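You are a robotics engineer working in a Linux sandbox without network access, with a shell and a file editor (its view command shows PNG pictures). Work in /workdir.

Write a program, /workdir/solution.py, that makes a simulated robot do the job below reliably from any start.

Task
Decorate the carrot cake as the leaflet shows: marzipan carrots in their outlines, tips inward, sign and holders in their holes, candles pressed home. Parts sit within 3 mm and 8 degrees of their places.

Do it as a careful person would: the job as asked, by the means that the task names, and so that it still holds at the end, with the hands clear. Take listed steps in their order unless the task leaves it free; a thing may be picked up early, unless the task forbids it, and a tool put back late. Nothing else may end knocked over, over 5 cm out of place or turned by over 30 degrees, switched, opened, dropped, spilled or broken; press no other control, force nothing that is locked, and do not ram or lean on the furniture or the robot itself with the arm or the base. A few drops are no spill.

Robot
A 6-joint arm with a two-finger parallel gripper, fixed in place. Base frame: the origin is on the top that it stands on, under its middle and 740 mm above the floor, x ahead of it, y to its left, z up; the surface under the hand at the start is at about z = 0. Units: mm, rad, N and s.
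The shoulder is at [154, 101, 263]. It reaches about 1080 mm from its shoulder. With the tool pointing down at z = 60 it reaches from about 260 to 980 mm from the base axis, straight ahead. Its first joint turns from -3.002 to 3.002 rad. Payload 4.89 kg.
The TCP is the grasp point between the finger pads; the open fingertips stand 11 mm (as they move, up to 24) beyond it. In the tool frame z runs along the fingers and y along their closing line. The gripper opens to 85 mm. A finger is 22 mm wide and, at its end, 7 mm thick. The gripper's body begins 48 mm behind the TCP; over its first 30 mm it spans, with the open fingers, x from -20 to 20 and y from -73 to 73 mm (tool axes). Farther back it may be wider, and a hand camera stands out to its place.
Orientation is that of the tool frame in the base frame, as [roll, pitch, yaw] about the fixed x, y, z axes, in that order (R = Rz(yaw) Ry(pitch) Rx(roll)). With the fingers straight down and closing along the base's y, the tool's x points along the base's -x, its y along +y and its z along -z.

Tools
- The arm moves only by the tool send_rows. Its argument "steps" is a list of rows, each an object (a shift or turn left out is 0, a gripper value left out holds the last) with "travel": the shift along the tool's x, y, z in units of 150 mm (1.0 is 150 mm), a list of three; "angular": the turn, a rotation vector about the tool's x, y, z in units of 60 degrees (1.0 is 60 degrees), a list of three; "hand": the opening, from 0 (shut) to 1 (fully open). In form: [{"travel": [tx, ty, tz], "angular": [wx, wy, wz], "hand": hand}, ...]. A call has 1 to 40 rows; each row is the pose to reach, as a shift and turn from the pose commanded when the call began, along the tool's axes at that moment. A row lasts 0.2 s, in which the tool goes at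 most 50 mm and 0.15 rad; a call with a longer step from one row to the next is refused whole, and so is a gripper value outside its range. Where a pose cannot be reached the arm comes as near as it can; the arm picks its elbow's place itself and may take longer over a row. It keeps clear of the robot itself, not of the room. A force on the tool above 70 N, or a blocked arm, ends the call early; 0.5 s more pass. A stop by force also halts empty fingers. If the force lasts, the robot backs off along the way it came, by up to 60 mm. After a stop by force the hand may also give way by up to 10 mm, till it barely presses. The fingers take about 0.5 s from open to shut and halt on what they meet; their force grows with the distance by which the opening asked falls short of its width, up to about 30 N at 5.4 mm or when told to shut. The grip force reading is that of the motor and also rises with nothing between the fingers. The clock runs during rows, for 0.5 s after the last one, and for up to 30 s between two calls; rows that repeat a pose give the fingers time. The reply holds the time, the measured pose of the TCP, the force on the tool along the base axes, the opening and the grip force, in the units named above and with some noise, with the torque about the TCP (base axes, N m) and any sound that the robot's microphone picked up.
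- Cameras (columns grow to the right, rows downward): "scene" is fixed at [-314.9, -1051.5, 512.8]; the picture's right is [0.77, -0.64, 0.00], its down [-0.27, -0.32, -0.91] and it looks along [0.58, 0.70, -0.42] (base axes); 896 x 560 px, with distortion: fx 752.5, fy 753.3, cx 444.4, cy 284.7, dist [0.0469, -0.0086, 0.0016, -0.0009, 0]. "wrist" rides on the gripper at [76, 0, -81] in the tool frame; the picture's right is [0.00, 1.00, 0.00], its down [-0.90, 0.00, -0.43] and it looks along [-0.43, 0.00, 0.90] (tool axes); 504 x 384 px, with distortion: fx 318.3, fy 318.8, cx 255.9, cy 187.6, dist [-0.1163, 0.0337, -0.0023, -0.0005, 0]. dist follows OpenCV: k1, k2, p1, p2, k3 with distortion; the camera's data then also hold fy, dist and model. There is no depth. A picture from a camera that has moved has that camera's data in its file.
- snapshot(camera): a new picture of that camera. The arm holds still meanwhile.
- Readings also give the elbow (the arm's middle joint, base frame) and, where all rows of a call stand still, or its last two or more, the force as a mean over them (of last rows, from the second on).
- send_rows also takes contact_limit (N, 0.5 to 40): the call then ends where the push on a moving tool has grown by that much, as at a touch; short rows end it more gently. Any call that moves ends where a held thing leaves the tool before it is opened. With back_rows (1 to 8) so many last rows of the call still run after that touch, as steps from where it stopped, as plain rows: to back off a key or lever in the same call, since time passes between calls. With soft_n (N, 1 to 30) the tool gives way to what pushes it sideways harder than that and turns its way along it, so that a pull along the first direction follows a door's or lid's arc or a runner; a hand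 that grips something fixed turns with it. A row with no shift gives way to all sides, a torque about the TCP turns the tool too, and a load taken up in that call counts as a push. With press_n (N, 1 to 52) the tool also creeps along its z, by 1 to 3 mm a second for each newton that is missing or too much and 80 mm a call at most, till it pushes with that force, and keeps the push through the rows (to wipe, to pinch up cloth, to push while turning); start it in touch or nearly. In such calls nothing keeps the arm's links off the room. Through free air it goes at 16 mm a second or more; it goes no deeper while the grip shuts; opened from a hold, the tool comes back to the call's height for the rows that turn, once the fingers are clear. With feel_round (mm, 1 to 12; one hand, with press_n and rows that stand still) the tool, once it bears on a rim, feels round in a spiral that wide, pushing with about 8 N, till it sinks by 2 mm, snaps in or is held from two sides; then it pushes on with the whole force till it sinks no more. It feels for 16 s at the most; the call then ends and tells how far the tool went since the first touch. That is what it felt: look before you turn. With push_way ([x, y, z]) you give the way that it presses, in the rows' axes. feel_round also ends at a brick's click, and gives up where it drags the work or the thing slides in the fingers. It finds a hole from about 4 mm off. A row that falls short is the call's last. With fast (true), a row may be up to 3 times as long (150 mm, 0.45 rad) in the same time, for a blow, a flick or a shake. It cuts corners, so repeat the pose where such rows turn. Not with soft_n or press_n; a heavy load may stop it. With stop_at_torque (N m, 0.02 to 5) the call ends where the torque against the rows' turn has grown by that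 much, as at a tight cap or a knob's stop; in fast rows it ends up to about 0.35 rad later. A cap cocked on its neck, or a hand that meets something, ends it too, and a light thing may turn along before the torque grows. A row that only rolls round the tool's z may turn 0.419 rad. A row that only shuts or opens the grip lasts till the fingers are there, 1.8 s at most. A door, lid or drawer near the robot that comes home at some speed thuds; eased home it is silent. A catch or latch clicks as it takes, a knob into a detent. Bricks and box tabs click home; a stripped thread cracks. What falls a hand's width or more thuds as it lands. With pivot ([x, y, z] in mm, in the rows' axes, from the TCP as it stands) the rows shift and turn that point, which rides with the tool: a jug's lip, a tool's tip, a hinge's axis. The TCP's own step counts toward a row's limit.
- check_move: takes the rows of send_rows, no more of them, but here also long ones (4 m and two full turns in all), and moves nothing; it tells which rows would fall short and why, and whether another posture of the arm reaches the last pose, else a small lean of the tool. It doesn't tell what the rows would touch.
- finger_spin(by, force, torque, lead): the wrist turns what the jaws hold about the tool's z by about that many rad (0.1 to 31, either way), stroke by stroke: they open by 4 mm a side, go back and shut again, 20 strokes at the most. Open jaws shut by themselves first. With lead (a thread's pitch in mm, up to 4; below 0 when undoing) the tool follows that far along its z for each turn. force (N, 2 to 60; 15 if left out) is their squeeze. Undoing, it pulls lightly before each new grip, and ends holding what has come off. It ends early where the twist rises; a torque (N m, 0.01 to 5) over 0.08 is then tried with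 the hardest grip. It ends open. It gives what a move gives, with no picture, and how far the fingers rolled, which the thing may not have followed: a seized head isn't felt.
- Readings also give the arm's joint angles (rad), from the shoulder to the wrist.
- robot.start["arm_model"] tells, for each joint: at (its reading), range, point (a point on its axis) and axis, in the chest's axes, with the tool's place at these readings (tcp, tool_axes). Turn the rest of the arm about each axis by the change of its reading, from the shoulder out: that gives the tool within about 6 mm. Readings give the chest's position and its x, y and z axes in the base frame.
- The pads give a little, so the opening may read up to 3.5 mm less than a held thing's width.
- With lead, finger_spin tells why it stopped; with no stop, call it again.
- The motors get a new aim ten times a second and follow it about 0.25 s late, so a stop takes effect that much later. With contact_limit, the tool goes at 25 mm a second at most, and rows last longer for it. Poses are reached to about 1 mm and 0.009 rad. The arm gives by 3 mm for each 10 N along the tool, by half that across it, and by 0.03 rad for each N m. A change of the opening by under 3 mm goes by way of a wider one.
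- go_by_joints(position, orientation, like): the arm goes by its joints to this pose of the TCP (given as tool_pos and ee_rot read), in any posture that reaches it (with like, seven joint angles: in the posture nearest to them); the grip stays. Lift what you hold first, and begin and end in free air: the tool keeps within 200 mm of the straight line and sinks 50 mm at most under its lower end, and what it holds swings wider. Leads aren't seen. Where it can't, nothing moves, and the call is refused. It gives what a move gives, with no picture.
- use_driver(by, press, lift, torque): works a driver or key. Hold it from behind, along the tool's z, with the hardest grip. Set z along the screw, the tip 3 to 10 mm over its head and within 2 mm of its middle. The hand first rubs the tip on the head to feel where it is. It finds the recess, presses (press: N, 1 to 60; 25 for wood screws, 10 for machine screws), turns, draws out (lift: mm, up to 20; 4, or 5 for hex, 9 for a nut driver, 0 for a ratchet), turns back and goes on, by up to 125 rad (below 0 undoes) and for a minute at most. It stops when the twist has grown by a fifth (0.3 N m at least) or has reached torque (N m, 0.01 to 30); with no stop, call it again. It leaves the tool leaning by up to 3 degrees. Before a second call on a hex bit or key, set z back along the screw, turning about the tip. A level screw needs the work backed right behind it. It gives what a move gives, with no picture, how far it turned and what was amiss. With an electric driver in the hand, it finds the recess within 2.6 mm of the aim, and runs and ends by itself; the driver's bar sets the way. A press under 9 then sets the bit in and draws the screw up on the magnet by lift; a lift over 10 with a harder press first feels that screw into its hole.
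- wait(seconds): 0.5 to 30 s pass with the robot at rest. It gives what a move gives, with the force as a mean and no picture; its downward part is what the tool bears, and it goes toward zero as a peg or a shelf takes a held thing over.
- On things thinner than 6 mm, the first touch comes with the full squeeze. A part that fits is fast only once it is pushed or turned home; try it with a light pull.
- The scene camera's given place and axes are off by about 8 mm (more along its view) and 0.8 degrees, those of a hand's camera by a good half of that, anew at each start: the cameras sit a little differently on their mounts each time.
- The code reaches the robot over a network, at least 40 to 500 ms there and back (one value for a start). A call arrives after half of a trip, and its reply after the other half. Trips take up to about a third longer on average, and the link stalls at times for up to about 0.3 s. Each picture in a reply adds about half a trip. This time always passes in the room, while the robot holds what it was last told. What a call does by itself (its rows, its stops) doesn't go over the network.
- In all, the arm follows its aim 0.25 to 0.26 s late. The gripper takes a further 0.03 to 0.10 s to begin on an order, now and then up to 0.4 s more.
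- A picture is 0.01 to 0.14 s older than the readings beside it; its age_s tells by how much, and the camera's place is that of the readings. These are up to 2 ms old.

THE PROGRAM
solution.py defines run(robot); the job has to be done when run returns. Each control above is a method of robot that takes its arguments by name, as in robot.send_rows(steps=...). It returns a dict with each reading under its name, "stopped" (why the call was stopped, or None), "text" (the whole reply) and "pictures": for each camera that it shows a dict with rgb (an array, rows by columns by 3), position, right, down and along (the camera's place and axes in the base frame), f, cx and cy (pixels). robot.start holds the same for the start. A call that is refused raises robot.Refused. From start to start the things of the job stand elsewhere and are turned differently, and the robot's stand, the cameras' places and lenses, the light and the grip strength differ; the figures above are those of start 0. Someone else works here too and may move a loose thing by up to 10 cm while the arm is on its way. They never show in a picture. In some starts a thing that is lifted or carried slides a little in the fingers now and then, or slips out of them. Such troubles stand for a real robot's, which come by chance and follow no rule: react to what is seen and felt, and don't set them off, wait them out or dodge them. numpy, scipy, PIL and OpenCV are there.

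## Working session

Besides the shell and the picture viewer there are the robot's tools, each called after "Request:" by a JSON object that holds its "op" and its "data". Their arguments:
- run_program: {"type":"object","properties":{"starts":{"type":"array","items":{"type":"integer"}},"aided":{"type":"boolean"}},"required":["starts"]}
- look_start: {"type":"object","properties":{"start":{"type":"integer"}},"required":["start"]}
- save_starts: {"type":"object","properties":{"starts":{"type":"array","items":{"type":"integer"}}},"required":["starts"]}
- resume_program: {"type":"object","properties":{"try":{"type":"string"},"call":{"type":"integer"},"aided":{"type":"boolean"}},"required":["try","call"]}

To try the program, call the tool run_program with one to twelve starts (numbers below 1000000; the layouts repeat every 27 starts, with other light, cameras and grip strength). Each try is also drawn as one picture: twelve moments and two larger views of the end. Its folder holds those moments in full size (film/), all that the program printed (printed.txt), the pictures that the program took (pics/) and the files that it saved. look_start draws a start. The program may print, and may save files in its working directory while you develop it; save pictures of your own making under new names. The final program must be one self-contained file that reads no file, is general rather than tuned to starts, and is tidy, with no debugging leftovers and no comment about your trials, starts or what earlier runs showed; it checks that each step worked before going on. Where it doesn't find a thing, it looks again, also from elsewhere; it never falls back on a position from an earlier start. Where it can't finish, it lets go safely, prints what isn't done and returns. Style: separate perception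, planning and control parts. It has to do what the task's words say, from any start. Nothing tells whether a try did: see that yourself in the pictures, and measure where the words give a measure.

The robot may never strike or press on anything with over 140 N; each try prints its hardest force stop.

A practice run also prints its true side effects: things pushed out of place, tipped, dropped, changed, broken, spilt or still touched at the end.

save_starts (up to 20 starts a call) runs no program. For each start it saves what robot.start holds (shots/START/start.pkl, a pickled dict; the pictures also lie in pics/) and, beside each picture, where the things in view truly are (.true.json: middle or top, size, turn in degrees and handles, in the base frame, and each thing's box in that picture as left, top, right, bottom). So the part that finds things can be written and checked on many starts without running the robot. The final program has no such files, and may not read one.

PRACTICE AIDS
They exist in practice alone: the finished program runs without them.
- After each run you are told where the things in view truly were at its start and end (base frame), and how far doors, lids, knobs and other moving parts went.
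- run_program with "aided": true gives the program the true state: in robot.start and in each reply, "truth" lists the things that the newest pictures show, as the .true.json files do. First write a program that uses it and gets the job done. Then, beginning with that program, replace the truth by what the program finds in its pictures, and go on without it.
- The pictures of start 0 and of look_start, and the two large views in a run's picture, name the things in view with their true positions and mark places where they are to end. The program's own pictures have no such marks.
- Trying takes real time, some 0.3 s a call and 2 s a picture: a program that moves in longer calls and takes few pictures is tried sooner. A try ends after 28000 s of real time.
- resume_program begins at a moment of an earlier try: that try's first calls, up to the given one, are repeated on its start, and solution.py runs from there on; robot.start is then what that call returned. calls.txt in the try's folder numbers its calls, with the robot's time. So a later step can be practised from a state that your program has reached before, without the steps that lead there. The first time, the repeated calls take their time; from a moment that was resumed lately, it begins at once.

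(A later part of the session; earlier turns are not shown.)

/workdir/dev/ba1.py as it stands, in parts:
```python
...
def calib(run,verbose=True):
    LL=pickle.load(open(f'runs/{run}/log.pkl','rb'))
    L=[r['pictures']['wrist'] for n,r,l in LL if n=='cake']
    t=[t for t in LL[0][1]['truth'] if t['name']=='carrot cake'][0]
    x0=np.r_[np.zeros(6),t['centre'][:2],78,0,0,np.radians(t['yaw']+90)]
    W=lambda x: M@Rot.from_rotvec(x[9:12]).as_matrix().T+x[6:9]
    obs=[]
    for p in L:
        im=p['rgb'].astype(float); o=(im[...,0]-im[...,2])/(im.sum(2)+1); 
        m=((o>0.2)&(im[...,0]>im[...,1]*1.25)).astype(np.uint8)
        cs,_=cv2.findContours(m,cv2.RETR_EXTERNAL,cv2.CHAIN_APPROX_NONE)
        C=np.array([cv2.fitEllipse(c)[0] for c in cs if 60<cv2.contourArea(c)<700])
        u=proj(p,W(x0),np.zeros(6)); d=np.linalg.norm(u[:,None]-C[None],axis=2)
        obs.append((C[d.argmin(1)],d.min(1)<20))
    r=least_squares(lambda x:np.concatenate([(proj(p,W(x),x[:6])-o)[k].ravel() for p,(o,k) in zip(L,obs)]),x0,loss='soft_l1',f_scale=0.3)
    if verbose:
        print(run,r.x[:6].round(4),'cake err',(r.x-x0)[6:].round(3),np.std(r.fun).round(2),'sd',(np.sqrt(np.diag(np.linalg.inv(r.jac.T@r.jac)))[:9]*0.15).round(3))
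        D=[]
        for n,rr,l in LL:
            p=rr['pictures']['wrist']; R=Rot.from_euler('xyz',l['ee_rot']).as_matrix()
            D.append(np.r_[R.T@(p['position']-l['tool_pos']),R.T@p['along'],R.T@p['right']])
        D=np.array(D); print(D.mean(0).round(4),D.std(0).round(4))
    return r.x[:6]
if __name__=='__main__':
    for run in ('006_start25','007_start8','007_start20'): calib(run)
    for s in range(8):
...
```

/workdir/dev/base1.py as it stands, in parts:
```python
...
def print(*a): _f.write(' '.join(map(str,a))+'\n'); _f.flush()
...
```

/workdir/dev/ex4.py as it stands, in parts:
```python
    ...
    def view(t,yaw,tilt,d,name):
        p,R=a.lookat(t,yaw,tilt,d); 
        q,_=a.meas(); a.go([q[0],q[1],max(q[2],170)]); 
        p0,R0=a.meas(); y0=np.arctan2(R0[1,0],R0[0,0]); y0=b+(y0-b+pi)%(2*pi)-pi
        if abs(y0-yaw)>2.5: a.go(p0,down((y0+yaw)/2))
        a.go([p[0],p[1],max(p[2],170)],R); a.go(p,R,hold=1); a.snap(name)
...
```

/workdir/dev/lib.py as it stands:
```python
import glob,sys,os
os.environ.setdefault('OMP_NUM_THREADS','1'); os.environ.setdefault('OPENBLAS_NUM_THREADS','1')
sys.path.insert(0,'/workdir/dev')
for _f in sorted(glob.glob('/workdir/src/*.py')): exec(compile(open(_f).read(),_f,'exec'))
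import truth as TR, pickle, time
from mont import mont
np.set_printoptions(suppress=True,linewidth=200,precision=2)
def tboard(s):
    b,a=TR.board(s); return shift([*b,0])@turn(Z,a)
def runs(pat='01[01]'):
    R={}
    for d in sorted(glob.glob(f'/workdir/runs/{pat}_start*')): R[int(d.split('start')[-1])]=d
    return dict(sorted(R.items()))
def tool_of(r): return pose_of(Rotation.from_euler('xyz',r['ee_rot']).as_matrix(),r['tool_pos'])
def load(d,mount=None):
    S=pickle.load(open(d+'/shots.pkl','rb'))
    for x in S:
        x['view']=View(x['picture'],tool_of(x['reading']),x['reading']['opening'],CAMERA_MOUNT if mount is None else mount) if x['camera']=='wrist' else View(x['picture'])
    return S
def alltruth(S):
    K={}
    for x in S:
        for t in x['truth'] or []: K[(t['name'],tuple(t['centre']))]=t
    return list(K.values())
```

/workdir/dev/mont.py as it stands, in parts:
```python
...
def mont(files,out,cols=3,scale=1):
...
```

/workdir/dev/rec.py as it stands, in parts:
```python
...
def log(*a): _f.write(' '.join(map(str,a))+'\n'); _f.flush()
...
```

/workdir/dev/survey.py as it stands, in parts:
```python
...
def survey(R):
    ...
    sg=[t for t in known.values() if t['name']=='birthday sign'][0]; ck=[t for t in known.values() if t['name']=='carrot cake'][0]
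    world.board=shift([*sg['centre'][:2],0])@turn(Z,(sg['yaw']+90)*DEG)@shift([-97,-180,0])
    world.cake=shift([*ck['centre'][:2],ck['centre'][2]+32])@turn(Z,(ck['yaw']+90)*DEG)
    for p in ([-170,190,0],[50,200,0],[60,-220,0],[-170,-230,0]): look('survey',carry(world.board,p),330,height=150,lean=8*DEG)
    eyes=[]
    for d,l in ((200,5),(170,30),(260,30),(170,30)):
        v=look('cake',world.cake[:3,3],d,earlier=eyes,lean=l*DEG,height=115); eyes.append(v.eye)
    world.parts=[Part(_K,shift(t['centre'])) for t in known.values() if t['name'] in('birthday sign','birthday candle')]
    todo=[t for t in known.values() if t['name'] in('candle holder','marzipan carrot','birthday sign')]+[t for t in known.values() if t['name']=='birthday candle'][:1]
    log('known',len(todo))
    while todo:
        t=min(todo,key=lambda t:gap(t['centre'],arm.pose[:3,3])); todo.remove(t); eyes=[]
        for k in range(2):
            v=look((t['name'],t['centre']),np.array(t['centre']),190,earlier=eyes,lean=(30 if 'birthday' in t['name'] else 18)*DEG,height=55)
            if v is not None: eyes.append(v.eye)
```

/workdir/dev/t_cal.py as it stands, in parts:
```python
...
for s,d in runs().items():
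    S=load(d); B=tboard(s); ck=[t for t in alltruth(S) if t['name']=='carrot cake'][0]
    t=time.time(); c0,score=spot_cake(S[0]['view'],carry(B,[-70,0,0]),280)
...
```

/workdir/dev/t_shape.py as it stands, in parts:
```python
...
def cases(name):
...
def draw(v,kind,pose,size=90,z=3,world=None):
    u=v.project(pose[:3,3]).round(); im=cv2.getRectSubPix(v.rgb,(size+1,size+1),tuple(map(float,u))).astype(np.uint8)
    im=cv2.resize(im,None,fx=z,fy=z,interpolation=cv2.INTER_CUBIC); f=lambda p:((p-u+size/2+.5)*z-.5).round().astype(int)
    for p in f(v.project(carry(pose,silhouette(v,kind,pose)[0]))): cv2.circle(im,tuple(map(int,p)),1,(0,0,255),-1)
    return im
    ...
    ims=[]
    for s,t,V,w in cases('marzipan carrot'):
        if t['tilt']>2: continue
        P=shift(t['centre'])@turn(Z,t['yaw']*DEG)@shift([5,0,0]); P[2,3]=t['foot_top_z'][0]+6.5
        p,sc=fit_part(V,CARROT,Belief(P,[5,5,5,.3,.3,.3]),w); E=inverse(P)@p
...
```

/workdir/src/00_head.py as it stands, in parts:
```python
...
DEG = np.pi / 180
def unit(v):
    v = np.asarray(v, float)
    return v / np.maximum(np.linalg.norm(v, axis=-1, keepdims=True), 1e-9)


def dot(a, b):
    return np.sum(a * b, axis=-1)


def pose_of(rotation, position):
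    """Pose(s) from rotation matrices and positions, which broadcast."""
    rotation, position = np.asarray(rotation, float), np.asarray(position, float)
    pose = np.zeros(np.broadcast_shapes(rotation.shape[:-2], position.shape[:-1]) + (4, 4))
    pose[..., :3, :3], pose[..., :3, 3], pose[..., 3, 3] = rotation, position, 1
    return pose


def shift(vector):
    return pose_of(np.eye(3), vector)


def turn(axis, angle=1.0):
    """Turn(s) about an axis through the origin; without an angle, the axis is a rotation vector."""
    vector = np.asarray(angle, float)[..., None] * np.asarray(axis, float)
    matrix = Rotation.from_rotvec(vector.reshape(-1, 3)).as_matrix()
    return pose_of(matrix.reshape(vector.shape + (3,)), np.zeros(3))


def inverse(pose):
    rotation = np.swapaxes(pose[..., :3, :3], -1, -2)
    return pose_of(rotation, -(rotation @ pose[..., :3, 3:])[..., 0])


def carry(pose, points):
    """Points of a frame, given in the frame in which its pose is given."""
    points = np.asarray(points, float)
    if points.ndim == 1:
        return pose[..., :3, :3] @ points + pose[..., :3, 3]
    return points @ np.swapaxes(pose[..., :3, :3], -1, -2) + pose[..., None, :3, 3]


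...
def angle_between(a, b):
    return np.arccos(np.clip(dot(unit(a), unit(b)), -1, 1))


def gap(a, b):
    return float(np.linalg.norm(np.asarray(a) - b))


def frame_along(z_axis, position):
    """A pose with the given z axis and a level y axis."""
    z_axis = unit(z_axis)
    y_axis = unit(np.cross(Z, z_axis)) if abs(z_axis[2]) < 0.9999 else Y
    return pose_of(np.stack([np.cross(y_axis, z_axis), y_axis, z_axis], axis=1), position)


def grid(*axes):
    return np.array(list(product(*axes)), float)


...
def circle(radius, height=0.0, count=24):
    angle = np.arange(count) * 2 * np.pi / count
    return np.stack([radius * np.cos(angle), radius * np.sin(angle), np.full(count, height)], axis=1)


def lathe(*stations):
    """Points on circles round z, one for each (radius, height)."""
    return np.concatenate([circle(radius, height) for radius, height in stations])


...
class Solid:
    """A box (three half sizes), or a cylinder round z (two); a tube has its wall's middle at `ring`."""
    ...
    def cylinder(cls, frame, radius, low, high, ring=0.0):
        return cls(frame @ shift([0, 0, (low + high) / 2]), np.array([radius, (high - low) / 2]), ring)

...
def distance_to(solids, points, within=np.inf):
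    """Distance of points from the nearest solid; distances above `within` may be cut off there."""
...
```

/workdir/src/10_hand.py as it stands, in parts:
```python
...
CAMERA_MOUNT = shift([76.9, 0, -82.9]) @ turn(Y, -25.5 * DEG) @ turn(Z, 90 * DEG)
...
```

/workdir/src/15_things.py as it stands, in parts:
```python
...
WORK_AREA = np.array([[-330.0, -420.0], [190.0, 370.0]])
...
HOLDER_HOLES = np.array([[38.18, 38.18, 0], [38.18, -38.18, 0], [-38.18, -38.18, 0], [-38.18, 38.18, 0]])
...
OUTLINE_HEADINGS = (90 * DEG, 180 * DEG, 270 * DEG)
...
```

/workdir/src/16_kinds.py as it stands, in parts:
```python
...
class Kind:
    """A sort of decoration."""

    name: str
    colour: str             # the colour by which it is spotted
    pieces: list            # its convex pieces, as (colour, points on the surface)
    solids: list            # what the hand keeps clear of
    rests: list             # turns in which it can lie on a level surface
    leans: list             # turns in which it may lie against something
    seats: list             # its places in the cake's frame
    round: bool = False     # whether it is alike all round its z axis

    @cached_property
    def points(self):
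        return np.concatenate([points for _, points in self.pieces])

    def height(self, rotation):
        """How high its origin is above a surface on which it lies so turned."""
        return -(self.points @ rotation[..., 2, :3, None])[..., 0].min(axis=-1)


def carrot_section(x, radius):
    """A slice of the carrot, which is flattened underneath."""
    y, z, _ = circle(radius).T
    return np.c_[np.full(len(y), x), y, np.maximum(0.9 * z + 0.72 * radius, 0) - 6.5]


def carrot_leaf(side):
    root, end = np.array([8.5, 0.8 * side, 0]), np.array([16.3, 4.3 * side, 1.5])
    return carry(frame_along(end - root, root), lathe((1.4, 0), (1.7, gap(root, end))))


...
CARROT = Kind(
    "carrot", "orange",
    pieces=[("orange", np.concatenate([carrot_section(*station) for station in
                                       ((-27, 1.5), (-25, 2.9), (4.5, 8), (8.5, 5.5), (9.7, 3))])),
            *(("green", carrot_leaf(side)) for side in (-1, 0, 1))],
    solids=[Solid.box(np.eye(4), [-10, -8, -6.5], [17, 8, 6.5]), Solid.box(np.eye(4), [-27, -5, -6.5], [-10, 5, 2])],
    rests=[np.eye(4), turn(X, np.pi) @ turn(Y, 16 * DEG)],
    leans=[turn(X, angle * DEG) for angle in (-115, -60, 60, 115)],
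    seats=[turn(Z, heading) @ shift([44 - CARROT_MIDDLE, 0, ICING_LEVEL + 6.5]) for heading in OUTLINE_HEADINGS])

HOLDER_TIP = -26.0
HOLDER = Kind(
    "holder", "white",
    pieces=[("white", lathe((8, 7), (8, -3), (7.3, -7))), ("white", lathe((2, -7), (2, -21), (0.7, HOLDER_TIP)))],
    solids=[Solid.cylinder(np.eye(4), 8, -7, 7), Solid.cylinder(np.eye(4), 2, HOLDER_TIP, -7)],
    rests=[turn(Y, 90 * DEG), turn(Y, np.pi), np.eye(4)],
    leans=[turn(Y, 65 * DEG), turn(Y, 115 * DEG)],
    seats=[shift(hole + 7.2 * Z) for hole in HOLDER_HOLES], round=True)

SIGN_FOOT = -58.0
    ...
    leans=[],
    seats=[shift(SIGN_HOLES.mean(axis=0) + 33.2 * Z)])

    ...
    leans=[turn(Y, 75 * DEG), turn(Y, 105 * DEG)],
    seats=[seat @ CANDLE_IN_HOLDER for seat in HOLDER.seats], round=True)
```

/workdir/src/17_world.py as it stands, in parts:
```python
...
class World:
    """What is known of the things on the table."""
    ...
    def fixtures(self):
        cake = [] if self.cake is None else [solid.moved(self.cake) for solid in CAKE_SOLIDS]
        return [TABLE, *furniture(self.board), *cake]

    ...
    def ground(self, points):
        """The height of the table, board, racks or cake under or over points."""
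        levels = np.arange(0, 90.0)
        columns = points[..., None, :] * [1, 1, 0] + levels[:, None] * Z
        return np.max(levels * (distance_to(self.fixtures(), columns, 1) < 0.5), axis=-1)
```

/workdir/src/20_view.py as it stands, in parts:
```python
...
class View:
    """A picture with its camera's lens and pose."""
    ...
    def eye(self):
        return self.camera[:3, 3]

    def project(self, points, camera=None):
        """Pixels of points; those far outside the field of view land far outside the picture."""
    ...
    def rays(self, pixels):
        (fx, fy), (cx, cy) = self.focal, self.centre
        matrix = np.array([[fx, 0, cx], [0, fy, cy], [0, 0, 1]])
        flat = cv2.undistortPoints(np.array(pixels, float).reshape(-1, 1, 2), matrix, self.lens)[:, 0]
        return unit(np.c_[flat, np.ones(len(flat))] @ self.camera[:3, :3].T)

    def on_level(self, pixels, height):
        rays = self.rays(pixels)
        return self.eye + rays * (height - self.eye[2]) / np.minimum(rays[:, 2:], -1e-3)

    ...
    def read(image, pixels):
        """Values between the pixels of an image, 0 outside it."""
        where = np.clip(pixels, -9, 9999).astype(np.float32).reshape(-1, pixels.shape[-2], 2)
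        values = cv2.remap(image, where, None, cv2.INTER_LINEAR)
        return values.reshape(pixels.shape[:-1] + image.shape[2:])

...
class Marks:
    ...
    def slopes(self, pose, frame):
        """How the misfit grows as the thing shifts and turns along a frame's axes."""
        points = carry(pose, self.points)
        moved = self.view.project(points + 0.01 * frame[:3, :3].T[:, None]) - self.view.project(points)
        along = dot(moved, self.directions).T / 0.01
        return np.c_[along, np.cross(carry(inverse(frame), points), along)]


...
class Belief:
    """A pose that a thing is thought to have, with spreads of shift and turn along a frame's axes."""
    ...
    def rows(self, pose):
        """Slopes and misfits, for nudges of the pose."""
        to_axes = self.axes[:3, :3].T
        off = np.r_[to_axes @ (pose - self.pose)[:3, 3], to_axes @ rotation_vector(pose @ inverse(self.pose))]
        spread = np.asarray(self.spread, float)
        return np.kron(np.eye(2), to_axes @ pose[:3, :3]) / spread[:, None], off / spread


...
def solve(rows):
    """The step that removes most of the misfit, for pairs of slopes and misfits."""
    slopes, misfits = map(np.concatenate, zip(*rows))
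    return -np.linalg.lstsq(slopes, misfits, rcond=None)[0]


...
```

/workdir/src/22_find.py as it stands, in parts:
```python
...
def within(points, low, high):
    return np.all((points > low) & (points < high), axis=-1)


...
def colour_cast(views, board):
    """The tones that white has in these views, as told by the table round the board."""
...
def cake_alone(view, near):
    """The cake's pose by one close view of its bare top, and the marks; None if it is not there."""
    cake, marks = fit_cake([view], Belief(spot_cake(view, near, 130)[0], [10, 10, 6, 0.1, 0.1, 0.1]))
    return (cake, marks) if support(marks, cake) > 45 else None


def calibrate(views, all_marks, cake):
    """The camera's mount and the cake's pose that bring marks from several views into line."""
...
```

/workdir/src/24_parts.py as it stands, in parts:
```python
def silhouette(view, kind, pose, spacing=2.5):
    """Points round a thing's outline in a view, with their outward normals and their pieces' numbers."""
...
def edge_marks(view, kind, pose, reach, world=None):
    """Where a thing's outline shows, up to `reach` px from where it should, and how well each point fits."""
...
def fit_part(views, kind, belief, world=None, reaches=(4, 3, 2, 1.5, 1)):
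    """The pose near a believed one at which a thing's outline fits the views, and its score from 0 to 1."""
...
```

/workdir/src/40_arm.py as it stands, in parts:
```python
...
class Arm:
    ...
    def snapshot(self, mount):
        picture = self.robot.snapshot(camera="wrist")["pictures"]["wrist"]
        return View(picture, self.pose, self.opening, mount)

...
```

View /workdir/pics/a.png

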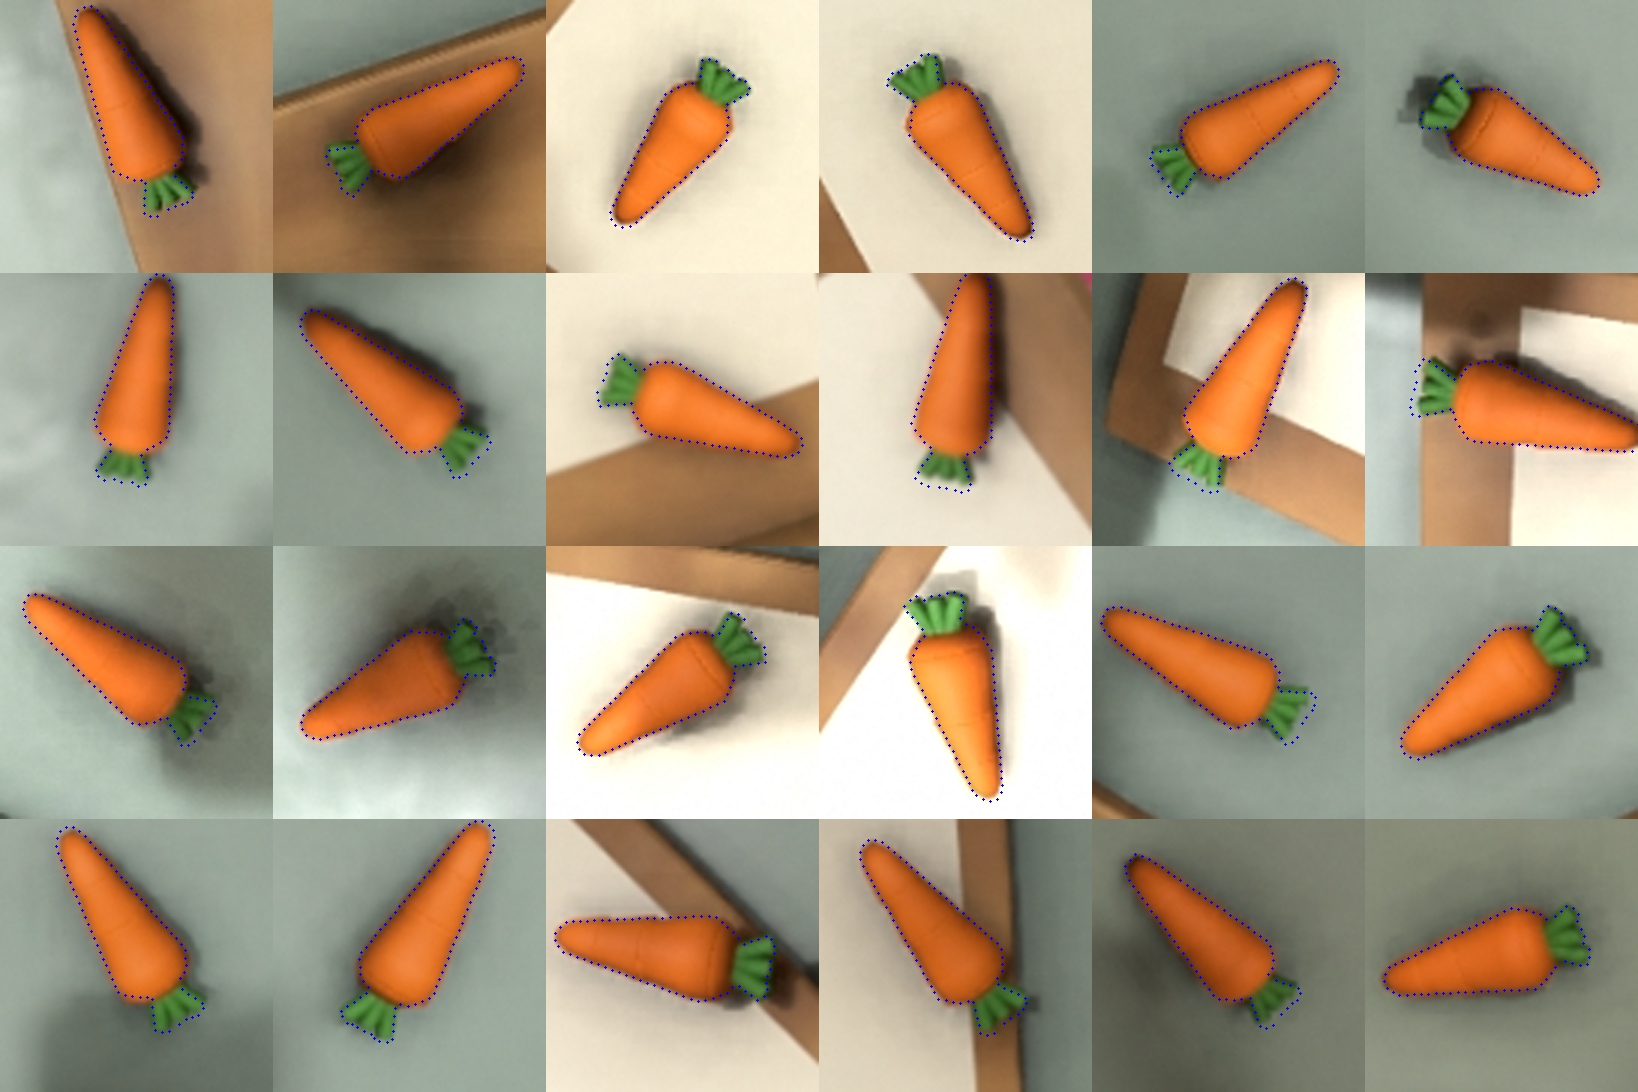

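```bash
cd /workdir && cat > dev/fit_shape.py <<'E'
from t_shape import *
import dataclasses
def old(run,s):
    L=pickle.load(open(f'runs/{run}/log.pkl','rb')); V=[(n,View(r['pictures']['wrist'],tool_of(l),l['opening'],CAMERA_MOUNT),r['truth']) for n,r,l in L if 'wrist' in r['pictures']]
    ck=[t for t in V[0][2] if t['name']=='carrot cake'][0]; CV=[v for n,v,_ in V if n=='cake']
    F=[f for f in (cake_alone(v,np.array(ck['centre'])) for v in CV) if f]; mount,cake=calibrate(CV,[m for f in F for m in f[1]],F[0][0])
    w=World(tboard(s),cake); cast=colour_cast([x['view'] for x in load(runs()[s])[:5]],w.board)
    for n,v,_ in V: v.camera=v.tool@mount; v.cast=cast
    return w,{k:[v for n,v,_ in V if n==k] for k in set(n for n,_,_ in V)}
def carrot(x):
    def sec(xx,r):
        y,z,_=circle(r).T; return np.c_[np.full(24,xx),y,np.maximum(x[0]*z+x[1]*r+x[2],0)-6.5]
    def leaf(side):
        root,end=np.array([8.5,x[3]*side,x[4]]),np.array([x[5]+x[6]*abs(side),x[7]*side,x[8]]); return carry(frame_along(end-root,root),lathe((x[9],0),(x[10],gap(root,end))))
    return dataclasses.replace(CARROT,pieces=[('orange',np.concatenate([sec(*a) for a in ((x[11],1.5),(x[12],x[13]),(x[14],x[15]),(x[16],5.8),(x[17],3))]))]+[('green',leaf(s)) for s in (-1,0,1)])
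def holder(x): return dataclasses.replace(HOLDER,pieces=[('white',lathe((x[0],x[1]),(x[0],-3),(x[2],x[3]))),('white',lathe((x[4],-7),(x[4],x[5]),(0.7,x[6])))])
def fit(make,x0,sig,items):
    x=np.array(x0,float)
    for it in range(7):
        K=make(x); obs=[]; sc=[]
        for c in items:
            c['pose'],s=fit_part(c['V'],K,Belief(c['P'],c['sp']),c['w']); sc.append(s)
            for v in c['V']:
                m,_=edge_marks(v,K,c['pose'],2,c['w']); pts,_,pc=silhouette(v,K,c['pose'])
                pi=pc[[np.abs(pts-p).sum(1).argmin() for p in m.points]]; obs.append((c,m,pi))
        def res(x):
            K=make(x); R={}
            for c,m,pi in obs:
                r=np.zeros(len(pi))
                for k,(_,pts) in enumerate(K.pieces):
                    u=m.view.project(carry(c['pose'],pts)); q=pi==k; r[q]=(m.directions[q]@u.T).max(1)-dot(m.directions[q],m.pixels[q])
                R.setdefault(id(c),[]).append(r)
            return {k:np.concatenate(v) for k,v in R.items()}
        r0=res(x); J=[res(x+0.02*e) for e in np.eye(len(x))]; H=np.diag(1/np.square(sig)); g=(x-x0)/np.square(sig)
        for c in items:
            ms=[m for cc,m,_ in obs if cc is c]; r=r0[id(c)]; w=np.concatenate([m.weight for m in ms])/np.sqrt(1+(r/0.5)**2)
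            A=np.stack([(j[id(c)]-r)/0.02 for j in J],1)*w[:,None]; Bm=np.concatenate([m.slopes(c['pose'],c['pose']) for m in ms])*w[:,None]; r=r*w
            bs,bo=Belief(c['P'],c['sp']).rows(c['pose']); A=np.r_[A,np.zeros((6,len(x)))]; Bm=np.r_[Bm,bs]; r=np.r_[r,bo]
            Q=np.linalg.qr(Bm)[0]; A=A-Q@(Q.T@A); H+=A.T@A; g+=A.T@r
        x=x-np.linalg.solve(H,g); print(it,np.mean(sc).round(3),x)
    return x
items=[]
for s,t,V,w in cases('marzipan carrot'):
    if t['tilt']>2: continue
    P=shift(t['centre'])@turn(Z,t['yaw']*DEG)@shift([5,0,0]); P[2,3]=t['foot_top_z'][0]+6.5
    items.append(dict(V=V,P=P,w=w,sp=[.8,.8,.5,.003,.003,.1]))
w,D=old('007_start8',8); items.append(dict(V=D['flat'],w=w,P=shift([724,-240,6.5])@turn(Z,-92*DEG)@shift([5,0,0]),sp=[.8,.8,.5,.003,.003,.1]))
P=shift([660,-154,7])@turn(Z,1*DEG)@shift([5,0,0])
P=max((fit_part(D['rolled'],CARROT,Belief(P@turn(X,a*DEG),[3,3,3,.3,.3,.3]),w) for a in (68,-68)),key=lambda f:f[1])[0]; items.append(dict(V=D['rolled'],w=w,P=P,sp=[3,3,3,.3,.3,.3]))
w,D=old('007_start20',20); items.append(dict(V=D['over'],w=w,P=shift([93,-305,5])@turn(Z,-105*DEG)@CARROT.rests[1]@shift([5,0,0]),sp=[3,3,3,.3,.3,.3]))
x0=np.array([.9,.72,0,.8,0,16.3,0,4.3,1.5,1.4,1.7,-27,-25,2.9,4.5,8,8.5,9.7]); fit(carrot,x0,np.r_[.1,.1,np.ones(16)*.7],items)
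for c in items[-3:]: print(c['pose'][:3,3],c['pose'][2,:3],np.degrees(np.arccos(c['pose'][2,2])))
items=[]
for s,t,V,w in cases('candle holder'):
    if abs(t['tilt']-90)>4: continue
    c=np.array(t['centre'],float); fits=[fit_part(V,HOLDER,Belief(shift(c)@turn(Z,a)@turn(Y,90*DEG)@shift([0,0,9.5]),[3,3,3,.2,.2,.2]),w) for a in np.arange(18)*20*DEG]
    P,sc=max(fits,key=lambda f:f[1]); print(s,round(sc,2),carry(P,[0,0,-9.5])-c,P[2,3].round(2),t['tilt'],np.degrees(np.arccos(P[2,2])).round(1),t['yaw'],np.degrees(np.arctan2(P[1,2],P[0,2])).round())
    P=frame_along(P[:3,2],c)@shift([0,0,9.5]); items.append(dict(V=V,w=w,P=P,sp=[.8,.8,.8,.1,.1,.1]))
fit(holder,np.array([8,7,7.3,-7,2,-21,-26.]),np.ones(7),items)
E
./py dev/fit_shape.py
```

```text
0 0.751 [  0.92   0.77   0.2    1.     0.03  15.76  -0.06   4.37   1.24   1.5    1.67 -26.77 -24.71   2.81   4.29   8.09   8.32   9.49]
1 0.805 [  0.94   0.79   0.26   1.13   0.02  15.57  -0.02   4.34   0.99   1.58   1.65 -26.7  -24.62   2.77   4.18   8.15   8.26   9.38]
2 0.815 [  0.95   0.8    0.27   1.23   0.    15.48   0.02   4.35   0.83   1.64   1.6  -26.67 -24.58   2.76   4.17   8.17   8.21   9.31]
3 0.816 [  0.97   0.81   0.26   1.28  -0.01  15.46   0.02   4.37   0.71   1.69   1.57 -26.64 -24.58   2.75   4.18   8.19   8.18   9.29]
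4 0.814 [  0.97   0.82   0.21   1.31  -0.01  15.46   0.03   4.38   0.61   1.73   1.55 -26.63 -24.59   2.75   4.2    8.2    8.16   9.26]
5 0.813 [  0.98   0.81   0.27   1.35  -0.01  15.46   0.03   4.38   0.58   1.78   1.52 -26.63 -24.52   2.75   4.22   8.22   8.14   9.24]
6 0.811 [  0.99   0.8    0.35   1.4   -0.02  15.46   0.05   4.35   0.59   1.81   1.51 -26.61 -24.52   2.75   4.22   8.23   8.13   9.23]
[ 723.52 -244.54    6.48] [-0. -0.  1.] 0.030648497169091425
[ 665.48 -154.52    7.5 ] [ 0.09 -0.9   0.42] 64.92543093833497
[  91.49 -309.66    6.33] [ 0.17  0.14 -0.98] 167.327206585924
0 0.7 [ 0.29 -0.06  0.29] 7.82 90 92.8 68.0 -21.0
0 0.81 [ 0.03 -0.44  0.76] 18.32 92 92.6 18.0 -71.0
0 0.8 [ 0.23 -0.68  0.31] 18.41 92 89.4 50.0 -40.0
1 0.49 [ 0.54 -0.04 -0.56] 17.65 92 94.8 89.0 0.0
1 0.68 [-0.19  0.14  1.5 ] 10.42 90 84.4 38.0 129.0
2 0.66 [-0.07  0.64  0.41] 17.07 92 98.1 168.0 78.0
2 0.8 [-0.88 -0.22  1.05] 18.7 92 92.1 -84.0 -173.0
3 0.74 [0.09 0.09 0.93] 18.41 92 93.1 41.0 -49.0
3 0.76 [ 0.08  0.36 -0.29] 16.61 92 96.7 -123.0 146.0
3 0.77 [-0.07  0.34  0.27] 8.75 90 87.1 132.0 43.0
5 0.78 [0.13 0.25 0.39] 7.56 92 95.0 -152.0 118.0
5 0.79 [-0.29 -0.02 -0.16] 7.94 90 89.4 -7.0 -97.0
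5 0.73 [ 0.46 -0.04  0.68] 8.04 90 93.9 125.0 34.0
5 0.77 [-0.05  0.08 -0.92] 16.25 90 95.0 1.0 89.0
6 0.7 [-0.19  0.94 -0.12] 7.53 90 92.1 -22.0 69.0
6 0.8 [0.63 0.26 1.17] 18.47 92 94.3 75.0 -14.0
6 0.79 [0.51 0.23 1.17] 18.59 92 93.5 74.0 -15.0
8 0.63 [-0.41  0.07  4.42] 20.74 92 100.2 24.0 -70.0
8 0.69 [ 0.9  -0.85  1.36] 9.26 90 90.6 -111.0 -22.0
9 0.74 [ 0.71 -0.13  0.93] 18.46 92 92.8 79.0 -11.0
9 0.73 [-0.07  0.13  1.86] 19.16 92 94.2 -161.0 108.0
10 0.76 [0.33 0.54 0.61] 17.39 92 97.4 151.0 60.0
10 0.69 [-0.51  1.03 -0.43] 16.54 92 96.2 -180.0 91.0
10 0.7 [-0.03 -0.43  0.7 ] 18.21 92 93.0 0.0 -90.0
11 0.62 [0.17 0.22 0.15] 18.34 92 94.9 -37.0 -126.0
11 0.74 [-0.44 -0.18  1.53] 19.07 92 92.8 4.0 -87.0
11 0.83 [-0.75 -0.19  0.03] 8.09 90 89.6 75.0 164.0
12 0.74 [-0.04 -0.22 -0.85] 6.37 90 94.7 116.0 25.0
12 0.73 [-0.88  0.33  0.68] 18.04 92 93.9 -128.0 144.0
12 0.84 [-0.24  0.02  0.35] 8.18 90 91.0 -170.0 101.0
13 0.78 [0.32 0.1  0.28] 18.32 90 89.8 -157.0 -66.0
13 0.7 [0.56 0.5  0.87] 8.26 90 93.7 122.0 32.0
14 0.79 [0.08 0.8  0.4 ] 18.21 92 91.1 -109.0 161.0
14 0.73 [ 0.32 -0.41  1.16] 8.33 92 95.0 61.0 -29.0
14 0.82 [1.04 0.12 0.88] 18.9 92 89.9 110.0 20.0
14 0.81 [ 0.4   0.88 -0.22] 17.67 92 90.7 -179.0 92.0
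18 0.82 [-0.05  0.09  1.67] 19.74 90 89.6 -107.0 -18.0
18 0.77 [-0.7   0.5   1.44] 18.49 92 95.7 -104.0 165.0
18 0.7 [ 0.72 -0.32  0.27] 18.78 90 86.9 93.0 3.0
18 0.78 [-0.39  0.4   0.91] 18.8 92 90.7 124.0 34.0
19 0.81 [ 0.5   0.45 -0.8 ] 7.24 90 89.7 166.0 76.0
19 0.8 [-0.38  0.26  0.13] 7.87 90 91.6 166.0 75.0
19 0.71 [ 0.08 -0.21 -0.61] 6.77 90 93.8 -98.0 -9.0
20 0.71 [-0.4   0.33 -0.39] 7.07 90 93.3 83.0 -6.0
0 0.737 [  8.01   7.21   7.12  -6.15   1.99 -20.93 -25.72]
1 0.792 [  8.01   7.31   6.97  -5.8    2.   -20.84 -25.6 ]
2 0.807 [  8.02   7.36   6.84  -5.65   2.   -20.86 -25.55]
3 0.81 [  8.02   7.39   6.75  -5.58   2.01 -21.03 -25.53]
4 0.812 [  8.02   7.38   6.69  -5.57   2.01 -21.02 -25.55]
5 0.814 [  8.02   7.38   6.64  -5.58   2.01 -21.07 -25.55]
6 0.814 [  8.02   7.37   6.6   -5.59   2.01 -21.1  -25.57]
```

```bash
cd /workdir && python3 - <<'E'
s=open('/workdir/src/16_kinds.py').read()
s=s.replace("np.maximum(0.9 * z + 0.72 * radius, 0) - 6.5]","np.maximum(0.93 * z + 0.8 * radius, 0) - 6.5]")
s=s.replace("np.array([8.5, 0.8 * side, 0]), np.array([16.3, 4.3 * side, 1.5])","np.array([8.5, 1.2 * side, -0.3]), np.array([15.5, 4.35 * side, 0.4])").replace("lathe((1.4, 0), (1.7, gap","lathe((1.6, 0), (1.6, gap")
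s=s.replace("((-27, 1.5), (-25, 2.9), (4.5, 8), (8.5, 5.5), (9.7, 3))","((-26.7, 1.5), (-24.6, 2.8), (4.2, 8.15), (8.2, 5.8), (9.3, 3))")
s=s.replace("turn(Y, 16 * DEG)]","turn(Y, -16 * DEG)]") if 0 else s
s=s.replace("lathe((8, 7), (8, -3), (7.3, -7))","lathe((8, 7), (8, -3.4), (6.6, -6))").replace("lathe((2, -7), (2, -21), (0.7, HOLDER_TIP))","lathe((2, -6), (2, -21.4), (0.7, HOLDER_TIP))")
s=s.replace("Solid.cylinder(np.eye(4), 8, -7, 7), Solid.cylinder(np.eye(4), 2, HOLDER_TIP, -7)","Solid.cylinder(np.eye(4), 8, -6, 7), Solid.cylinder(np.eye(4), 2, HOLDER_TIP, -6)")
open('/workdir/src/16_kinds.py','w').write(s)
E
cat >> src/24_parts.py <<'E'


def peaks(view, kind, world):
    """Rays through the middles of patches that have a kind's colour and lie in the work area."""
    scale = view.focal[0] / max(view.eye[2] - 20, 100)
    patch = cv2.GaussianBlur(view.colour(kind.colour) * view.clear, (0, 0), 3.5 * scale)
    size = 2 * int(7 * scale) + 1
    rows, columns = np.nonzero((patch == cv2.dilate(patch, np.ones((size, size), np.uint8))) & (patch > 0.22))
    if not len(rows):
        return np.zeros((0, 3))
    pixels = np.c_[columns, rows][np.argsort(-patch[rows, columns])]
    return view.rays(pixels)[within(carry(inverse(world.board), view.on_level(pixels, 10))[:, :2], *WORK_AREA)]


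def guesses(views, kind, world, eye, ray):
    """For each way of lying, the pose on a ray that covers most of the kind's colours."""
    line = eye + ray * ((np.arange(min(eye[2] - 40, 130), 0, -1.5) - eye[2]) / min(ray[2], -0.2))[:, None]
    above = line[:, 2] - world.ground(line)
    cores = [(colour, 0.5 * (points + points.mean(axis=0))[::3]) for colour, points in kind.pieces]
    spins = turn(Z, np.arange(24) * 15 * DEG)
    for rest in kind.rests + kind.leans:
        reached = np.flatnonzero(above < kind.height(rest))
        if not len(reached) or above[reached[0]] < kind.height(rest) - 12:
            continue
        poses = (shift(line[reached[0]]) @ spins @ rest)[:, None] @ shift(kind.middles)
        poses = poses.reshape(-1, 4, 4)
        cover = np.mean([view.read(view.colour(colour), view.project(carry(poses, core))).mean(axis=1)
                         for view in views for colour, core in cores], axis=0)
        if cover.max() > 0.3:
            yield poses[cover.argmax()]


def settled(views, kind, pose, score, world):
    """The fit with the thing at rest on the ground, if that suits the views about as well."""
    for rest in kind.rests:
        up = pose[:3, :3] @ rest[2, :3]
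        level = np.cross(Z, pose[:3, 2])
        if kind.round and abs(rest[2, 2]) < 0.5:
            up = unit(np.cross(pose[:3, 2], level))
        if angle_between(up, Z) < (14 if kind.round else 25) * DEG:
            flat = pose_of(turn(unit(np.cross(up, Z)), angle_between(up, Z))[:3, :3] @ pose[:3, :3], pose[:3, 3])
            flat[2, 3] = world.ground(pose[:3, 3]) + kind.height(rest)
            sunk = distance_to(world.fixtures(), carry(flat, kind.points), 1).min() < -1.5
            if abs(flat[2, 3] - pose[2, 3]) < 3 and not sunk:
                fit = fit_part(views, kind, Belief(flat, [3, 3, 0.1, 0.003, 0.003, 0.2]), world, (1.5, 1))
                if fit[1] > score - 0.12:
                    return fit[0], max(fit[1], score) + 0.02
    return pose, score


def spot_parts(views, kind, world, near=None, reach=np.inf):
    """Loose things of a kind that some views show, as poses and scores, best first."""
    found = []
    for view in views:
        for ray in peaks(view, kind, world):
            if near is not None and np.linalg.norm(np.cross(near - view.eye, ray)) > reach:
                continue
            line = view.eye + ray * np.arange(60, 600, 2.0)[:, None]
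            if any(score > 0.55 and distance_to(kind.solids, carry(inverse(pose), line)).min() < 1
                   for pose, score in found):
                continue
            fits = []
            for guess in guesses(views, kind, world, view.eye, ray):
                belief = Belief(guess, [4, 4, 3, 0.25, 0.25, 0.25])
                pose, score = fit_part(views, kind, belief, None, (4, 2.5, 1.5))
                fits.append((pose, score))
            fits = [fit_part(views, kind, Belief(pose, [3, 3, 3, 0.2, 0.2, 0.2]), world, (1.5, 1))
                    for pose, score in sorted(fits, key=lambda fit: -fit[1])[:3] if score > 0.25]
            fits = [settled(views, kind, *fit, world) for fit in fits]
            fits = [fit for fit in fits if abs(distance_to(world.fixtures(), carry(fit[0], kind.points)).min()) < 4]
            if fits:
                found.append(max(fits, key=lambda fit: fit[1]))
    distinct = []
    for pose, score in sorted(found, key=lambda fit: -fit[1]):
        if all(gap(pose[:3, 3], other[:3, 3]) > 11 for other, _ in distinct):
            distinct.append((pose, score))
    return distinct
E
python3 - <<'E'
s=open('/workdir/src/16_kinds.py').read()
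s=s.replace("    round: bool = False ","    middles: list           # where its origin may be, seen from the middle of its patch of colour\n    round: bool = False ")
s=s.replace("for heading in OUTLINE_HEADINGS])","for heading in OUTLINE_HEADINGS],\n    middles=[[0, 0, 0], [4, 0, 0]])")
s=s.replace("for hole in HOLDER_HOLES], round=True)","for hole in HOLDER_HOLES],\n    middles=[[0, 0, 0]], round=True)")
s=s.replace("+ 33.2 * Z)])","+ 33.2 * Z)],\n    middles=grid([0], [-26, -13, 0, 13, 26], [-10, 0, 10]))")
s=s.replace("for seat in HOLDER.seats], round=True)","for seat in HOLDER.seats],\n    middles=grid([0], [0], np.arange(-28, 29, 7)), round=True)")
open('/workdir/src/16_kinds.py','w').write(s)
E
cat > dev/t_det.py <<'E'
from t_shape import *
name={'carrot':'marzipan carrot','holder':'candle holder'}[sys.argv[1]]; K={'carrot':CARROT,'holder':HOLDER}[sys.argv[1]]
mid=[-5,0,0] if K is CARROT else [0,0,-9.5]; ims=[]; SC=[]
for s,t,V,w in cases(name):
    t0=time.time(); F=spot_parts(V,K,w,np.array(t['centre']),45); dt=time.time()-t0
    if not F: print(s,t['centre'],'NONE'); ims+=[draw(v,K,shift(t['centre'])) for v in V]; continue
    i=int(np.argmin([gap(carry(p,mid),t['centre']) for p,_ in F])); p,sc=F[i]; e=carry(p,mid)-t['centre']; tilt=np.degrees(np.arccos(np.clip(p[2,2],-1,1)))
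    bad=np.abs(e).max()>1.3 or abs(tilt-t['tilt'])>5 or sc<0.6 or len(F)>1; SC.append(sc)
    if bad or t['tilt'] not in (0,90,92,180): print(s,t['centre'],round(sc,2),e,'tilt',t['tilt'],tilt.round(1),[round(float(f[1]),2) for f in F],'%.1fs'%dt,'BAD'*int(bad))
    if bad: ims+=[draw(v,K,p,size=70) for v in V]
print(np.percentile(SC,[0,10,50,100]))
if ims: mont(ims[:48],'pics/a.png',8,1)
E
./py dev/t_det.py carrot; ./py dev/t_det.py holder
```

```text
1 [100.0, -535.0, 13.0] 0.89 [-0.36  0.25  0.38] tilt 18 18.9 [0.89] 0.3s 
5 [320.0, -178.0, 13.0] 0.8 [-0.05  0.09 -0.03] tilt 40 37.7 [0.8] 0.3s 
6 [100.0, -423.0, 11.0] 0.83 [ 0.39  0.04 -1.11] tilt 33 30.6 [0.83] 0.3s 
8 [660.0, -154.0, 7.0] 0.53 [ 0.9  -4.4  -0.44] tilt 68 107.5 [0.53] 0.7s BAD
8 [724.0, -240.0, 7.0] 0.85 [-0.6  -0.66 -2.22] tilt 0 164.0 [0.85] 0.5s BAD
9 [62.0, -305.0, 17.0] 0.87 [ 0.2   0.22 -0.46] tilt 1 0.0 [0.87] 0.4s 
9 [327.0, -485.0, 17.0] 0.84 [-0.51 -0.12 -5.11] tilt 0 162.3 [0.84] 0.4s BAD
11 [313.0, -28.0, 17.0] 0.85 [-0.04  0.26 -0.48] tilt 2 0.0 [0.85] 0.5s 
18 [154.0, -229.0, 7.0] 0.76 [0.34 0.14 0.42] tilt 68 62.7 [0.76] 0.4s BAD
18 [440.0, -233.0, 17.0] 0.63 [0.76 0.4  1.22] tilt 0 28.3 [0.63] 0.4s BAD
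18 [182.0, -278.0, 17.0] 0.88 [ 0.36  0.02 -0.49] tilt 1 0.0 [0.88] 0.4s 
20 [93.0, -305.0, 5.0] 0.89 [-0.12 -0.04  0.29] tilt 164 167.1 [0.89] 0.4s 
20 [105.0, -447.0, 13.0] 0.84 [ 1.99 -0.9  -2.82] tilt 43 146.2 [0.84] 0.4s BAD
[0.53 0.81 0.86 0.9 ]
2 [152.0, -462.0, 17.0] 0.51 [ 0.24  0.54 -0.5 ] tilt 180 180.0 [0.51] 0.7s BAD
3 [560.0, -400.0, 12.0] 0.85 [-0.3  -0.28  0.41] tilt 108 109.1 [0.85] 0.4s 
8 [404.0, -399.0, 18.0] 0.69 [-0.2  -0.07  4.8 ] tilt 92 101.9 [0.69] 0.4s BAD
8 [254.0, -445.0, 19.0] 0.76 [-0.58 -0.63  0.16] tilt 97 95.8 [0.76] 0.4s 
8 [197.0, -313.0, 17.0] 0.68 [ 0.44 -0.03  2.18] tilt 180 178.8 [0.76, 0.68] 0.7s BAD
8 [161.0, -315.0, 8.0] 0.79 [ 0.47 -0.78  0.05] tilt 90 90.0 [0.79, 0.6] 0.8s BAD
9 [215.0, -707.0, 10.0] 0.83 [-0.37  0.47  0.07] tilt 99 99.7 [0.83] 0.4s 
10 [362.0, -636.0, 17.0] 0.76 [ 0.38 -0.07 -0.51] tilt 1 0.0 [0.76] 0.4s 
11 [537.0, -117.0, 18.0] 0.84 [-0.42 -0.06  1.56] tilt 92 93.7 [0.84] 0.5s BAD
11 [317.0, -352.0, 17.0] 0.73 [-0.97 -0.37 -0.46] tilt 1 0.0 [0.73] 0.4s 
18 [167.0, -516.0, 18.0] 0.93 [-0.28  0.19  1.82] tilt 90 91.0 [0.93] 0.4s BAD
20 [107.0, -387.0, 11.0] 0.89 [-0.17 -0.53 -0.31] tilt 100 100.5 [0.89] 0.4s 
20 [220.0, -778.0, 17.0] 0.77 [ 0.23 -0.64 -0.49] tilt 2 0.0 [0.77] 0.4s 
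[0.51 0.66 0.83 0.95]
```

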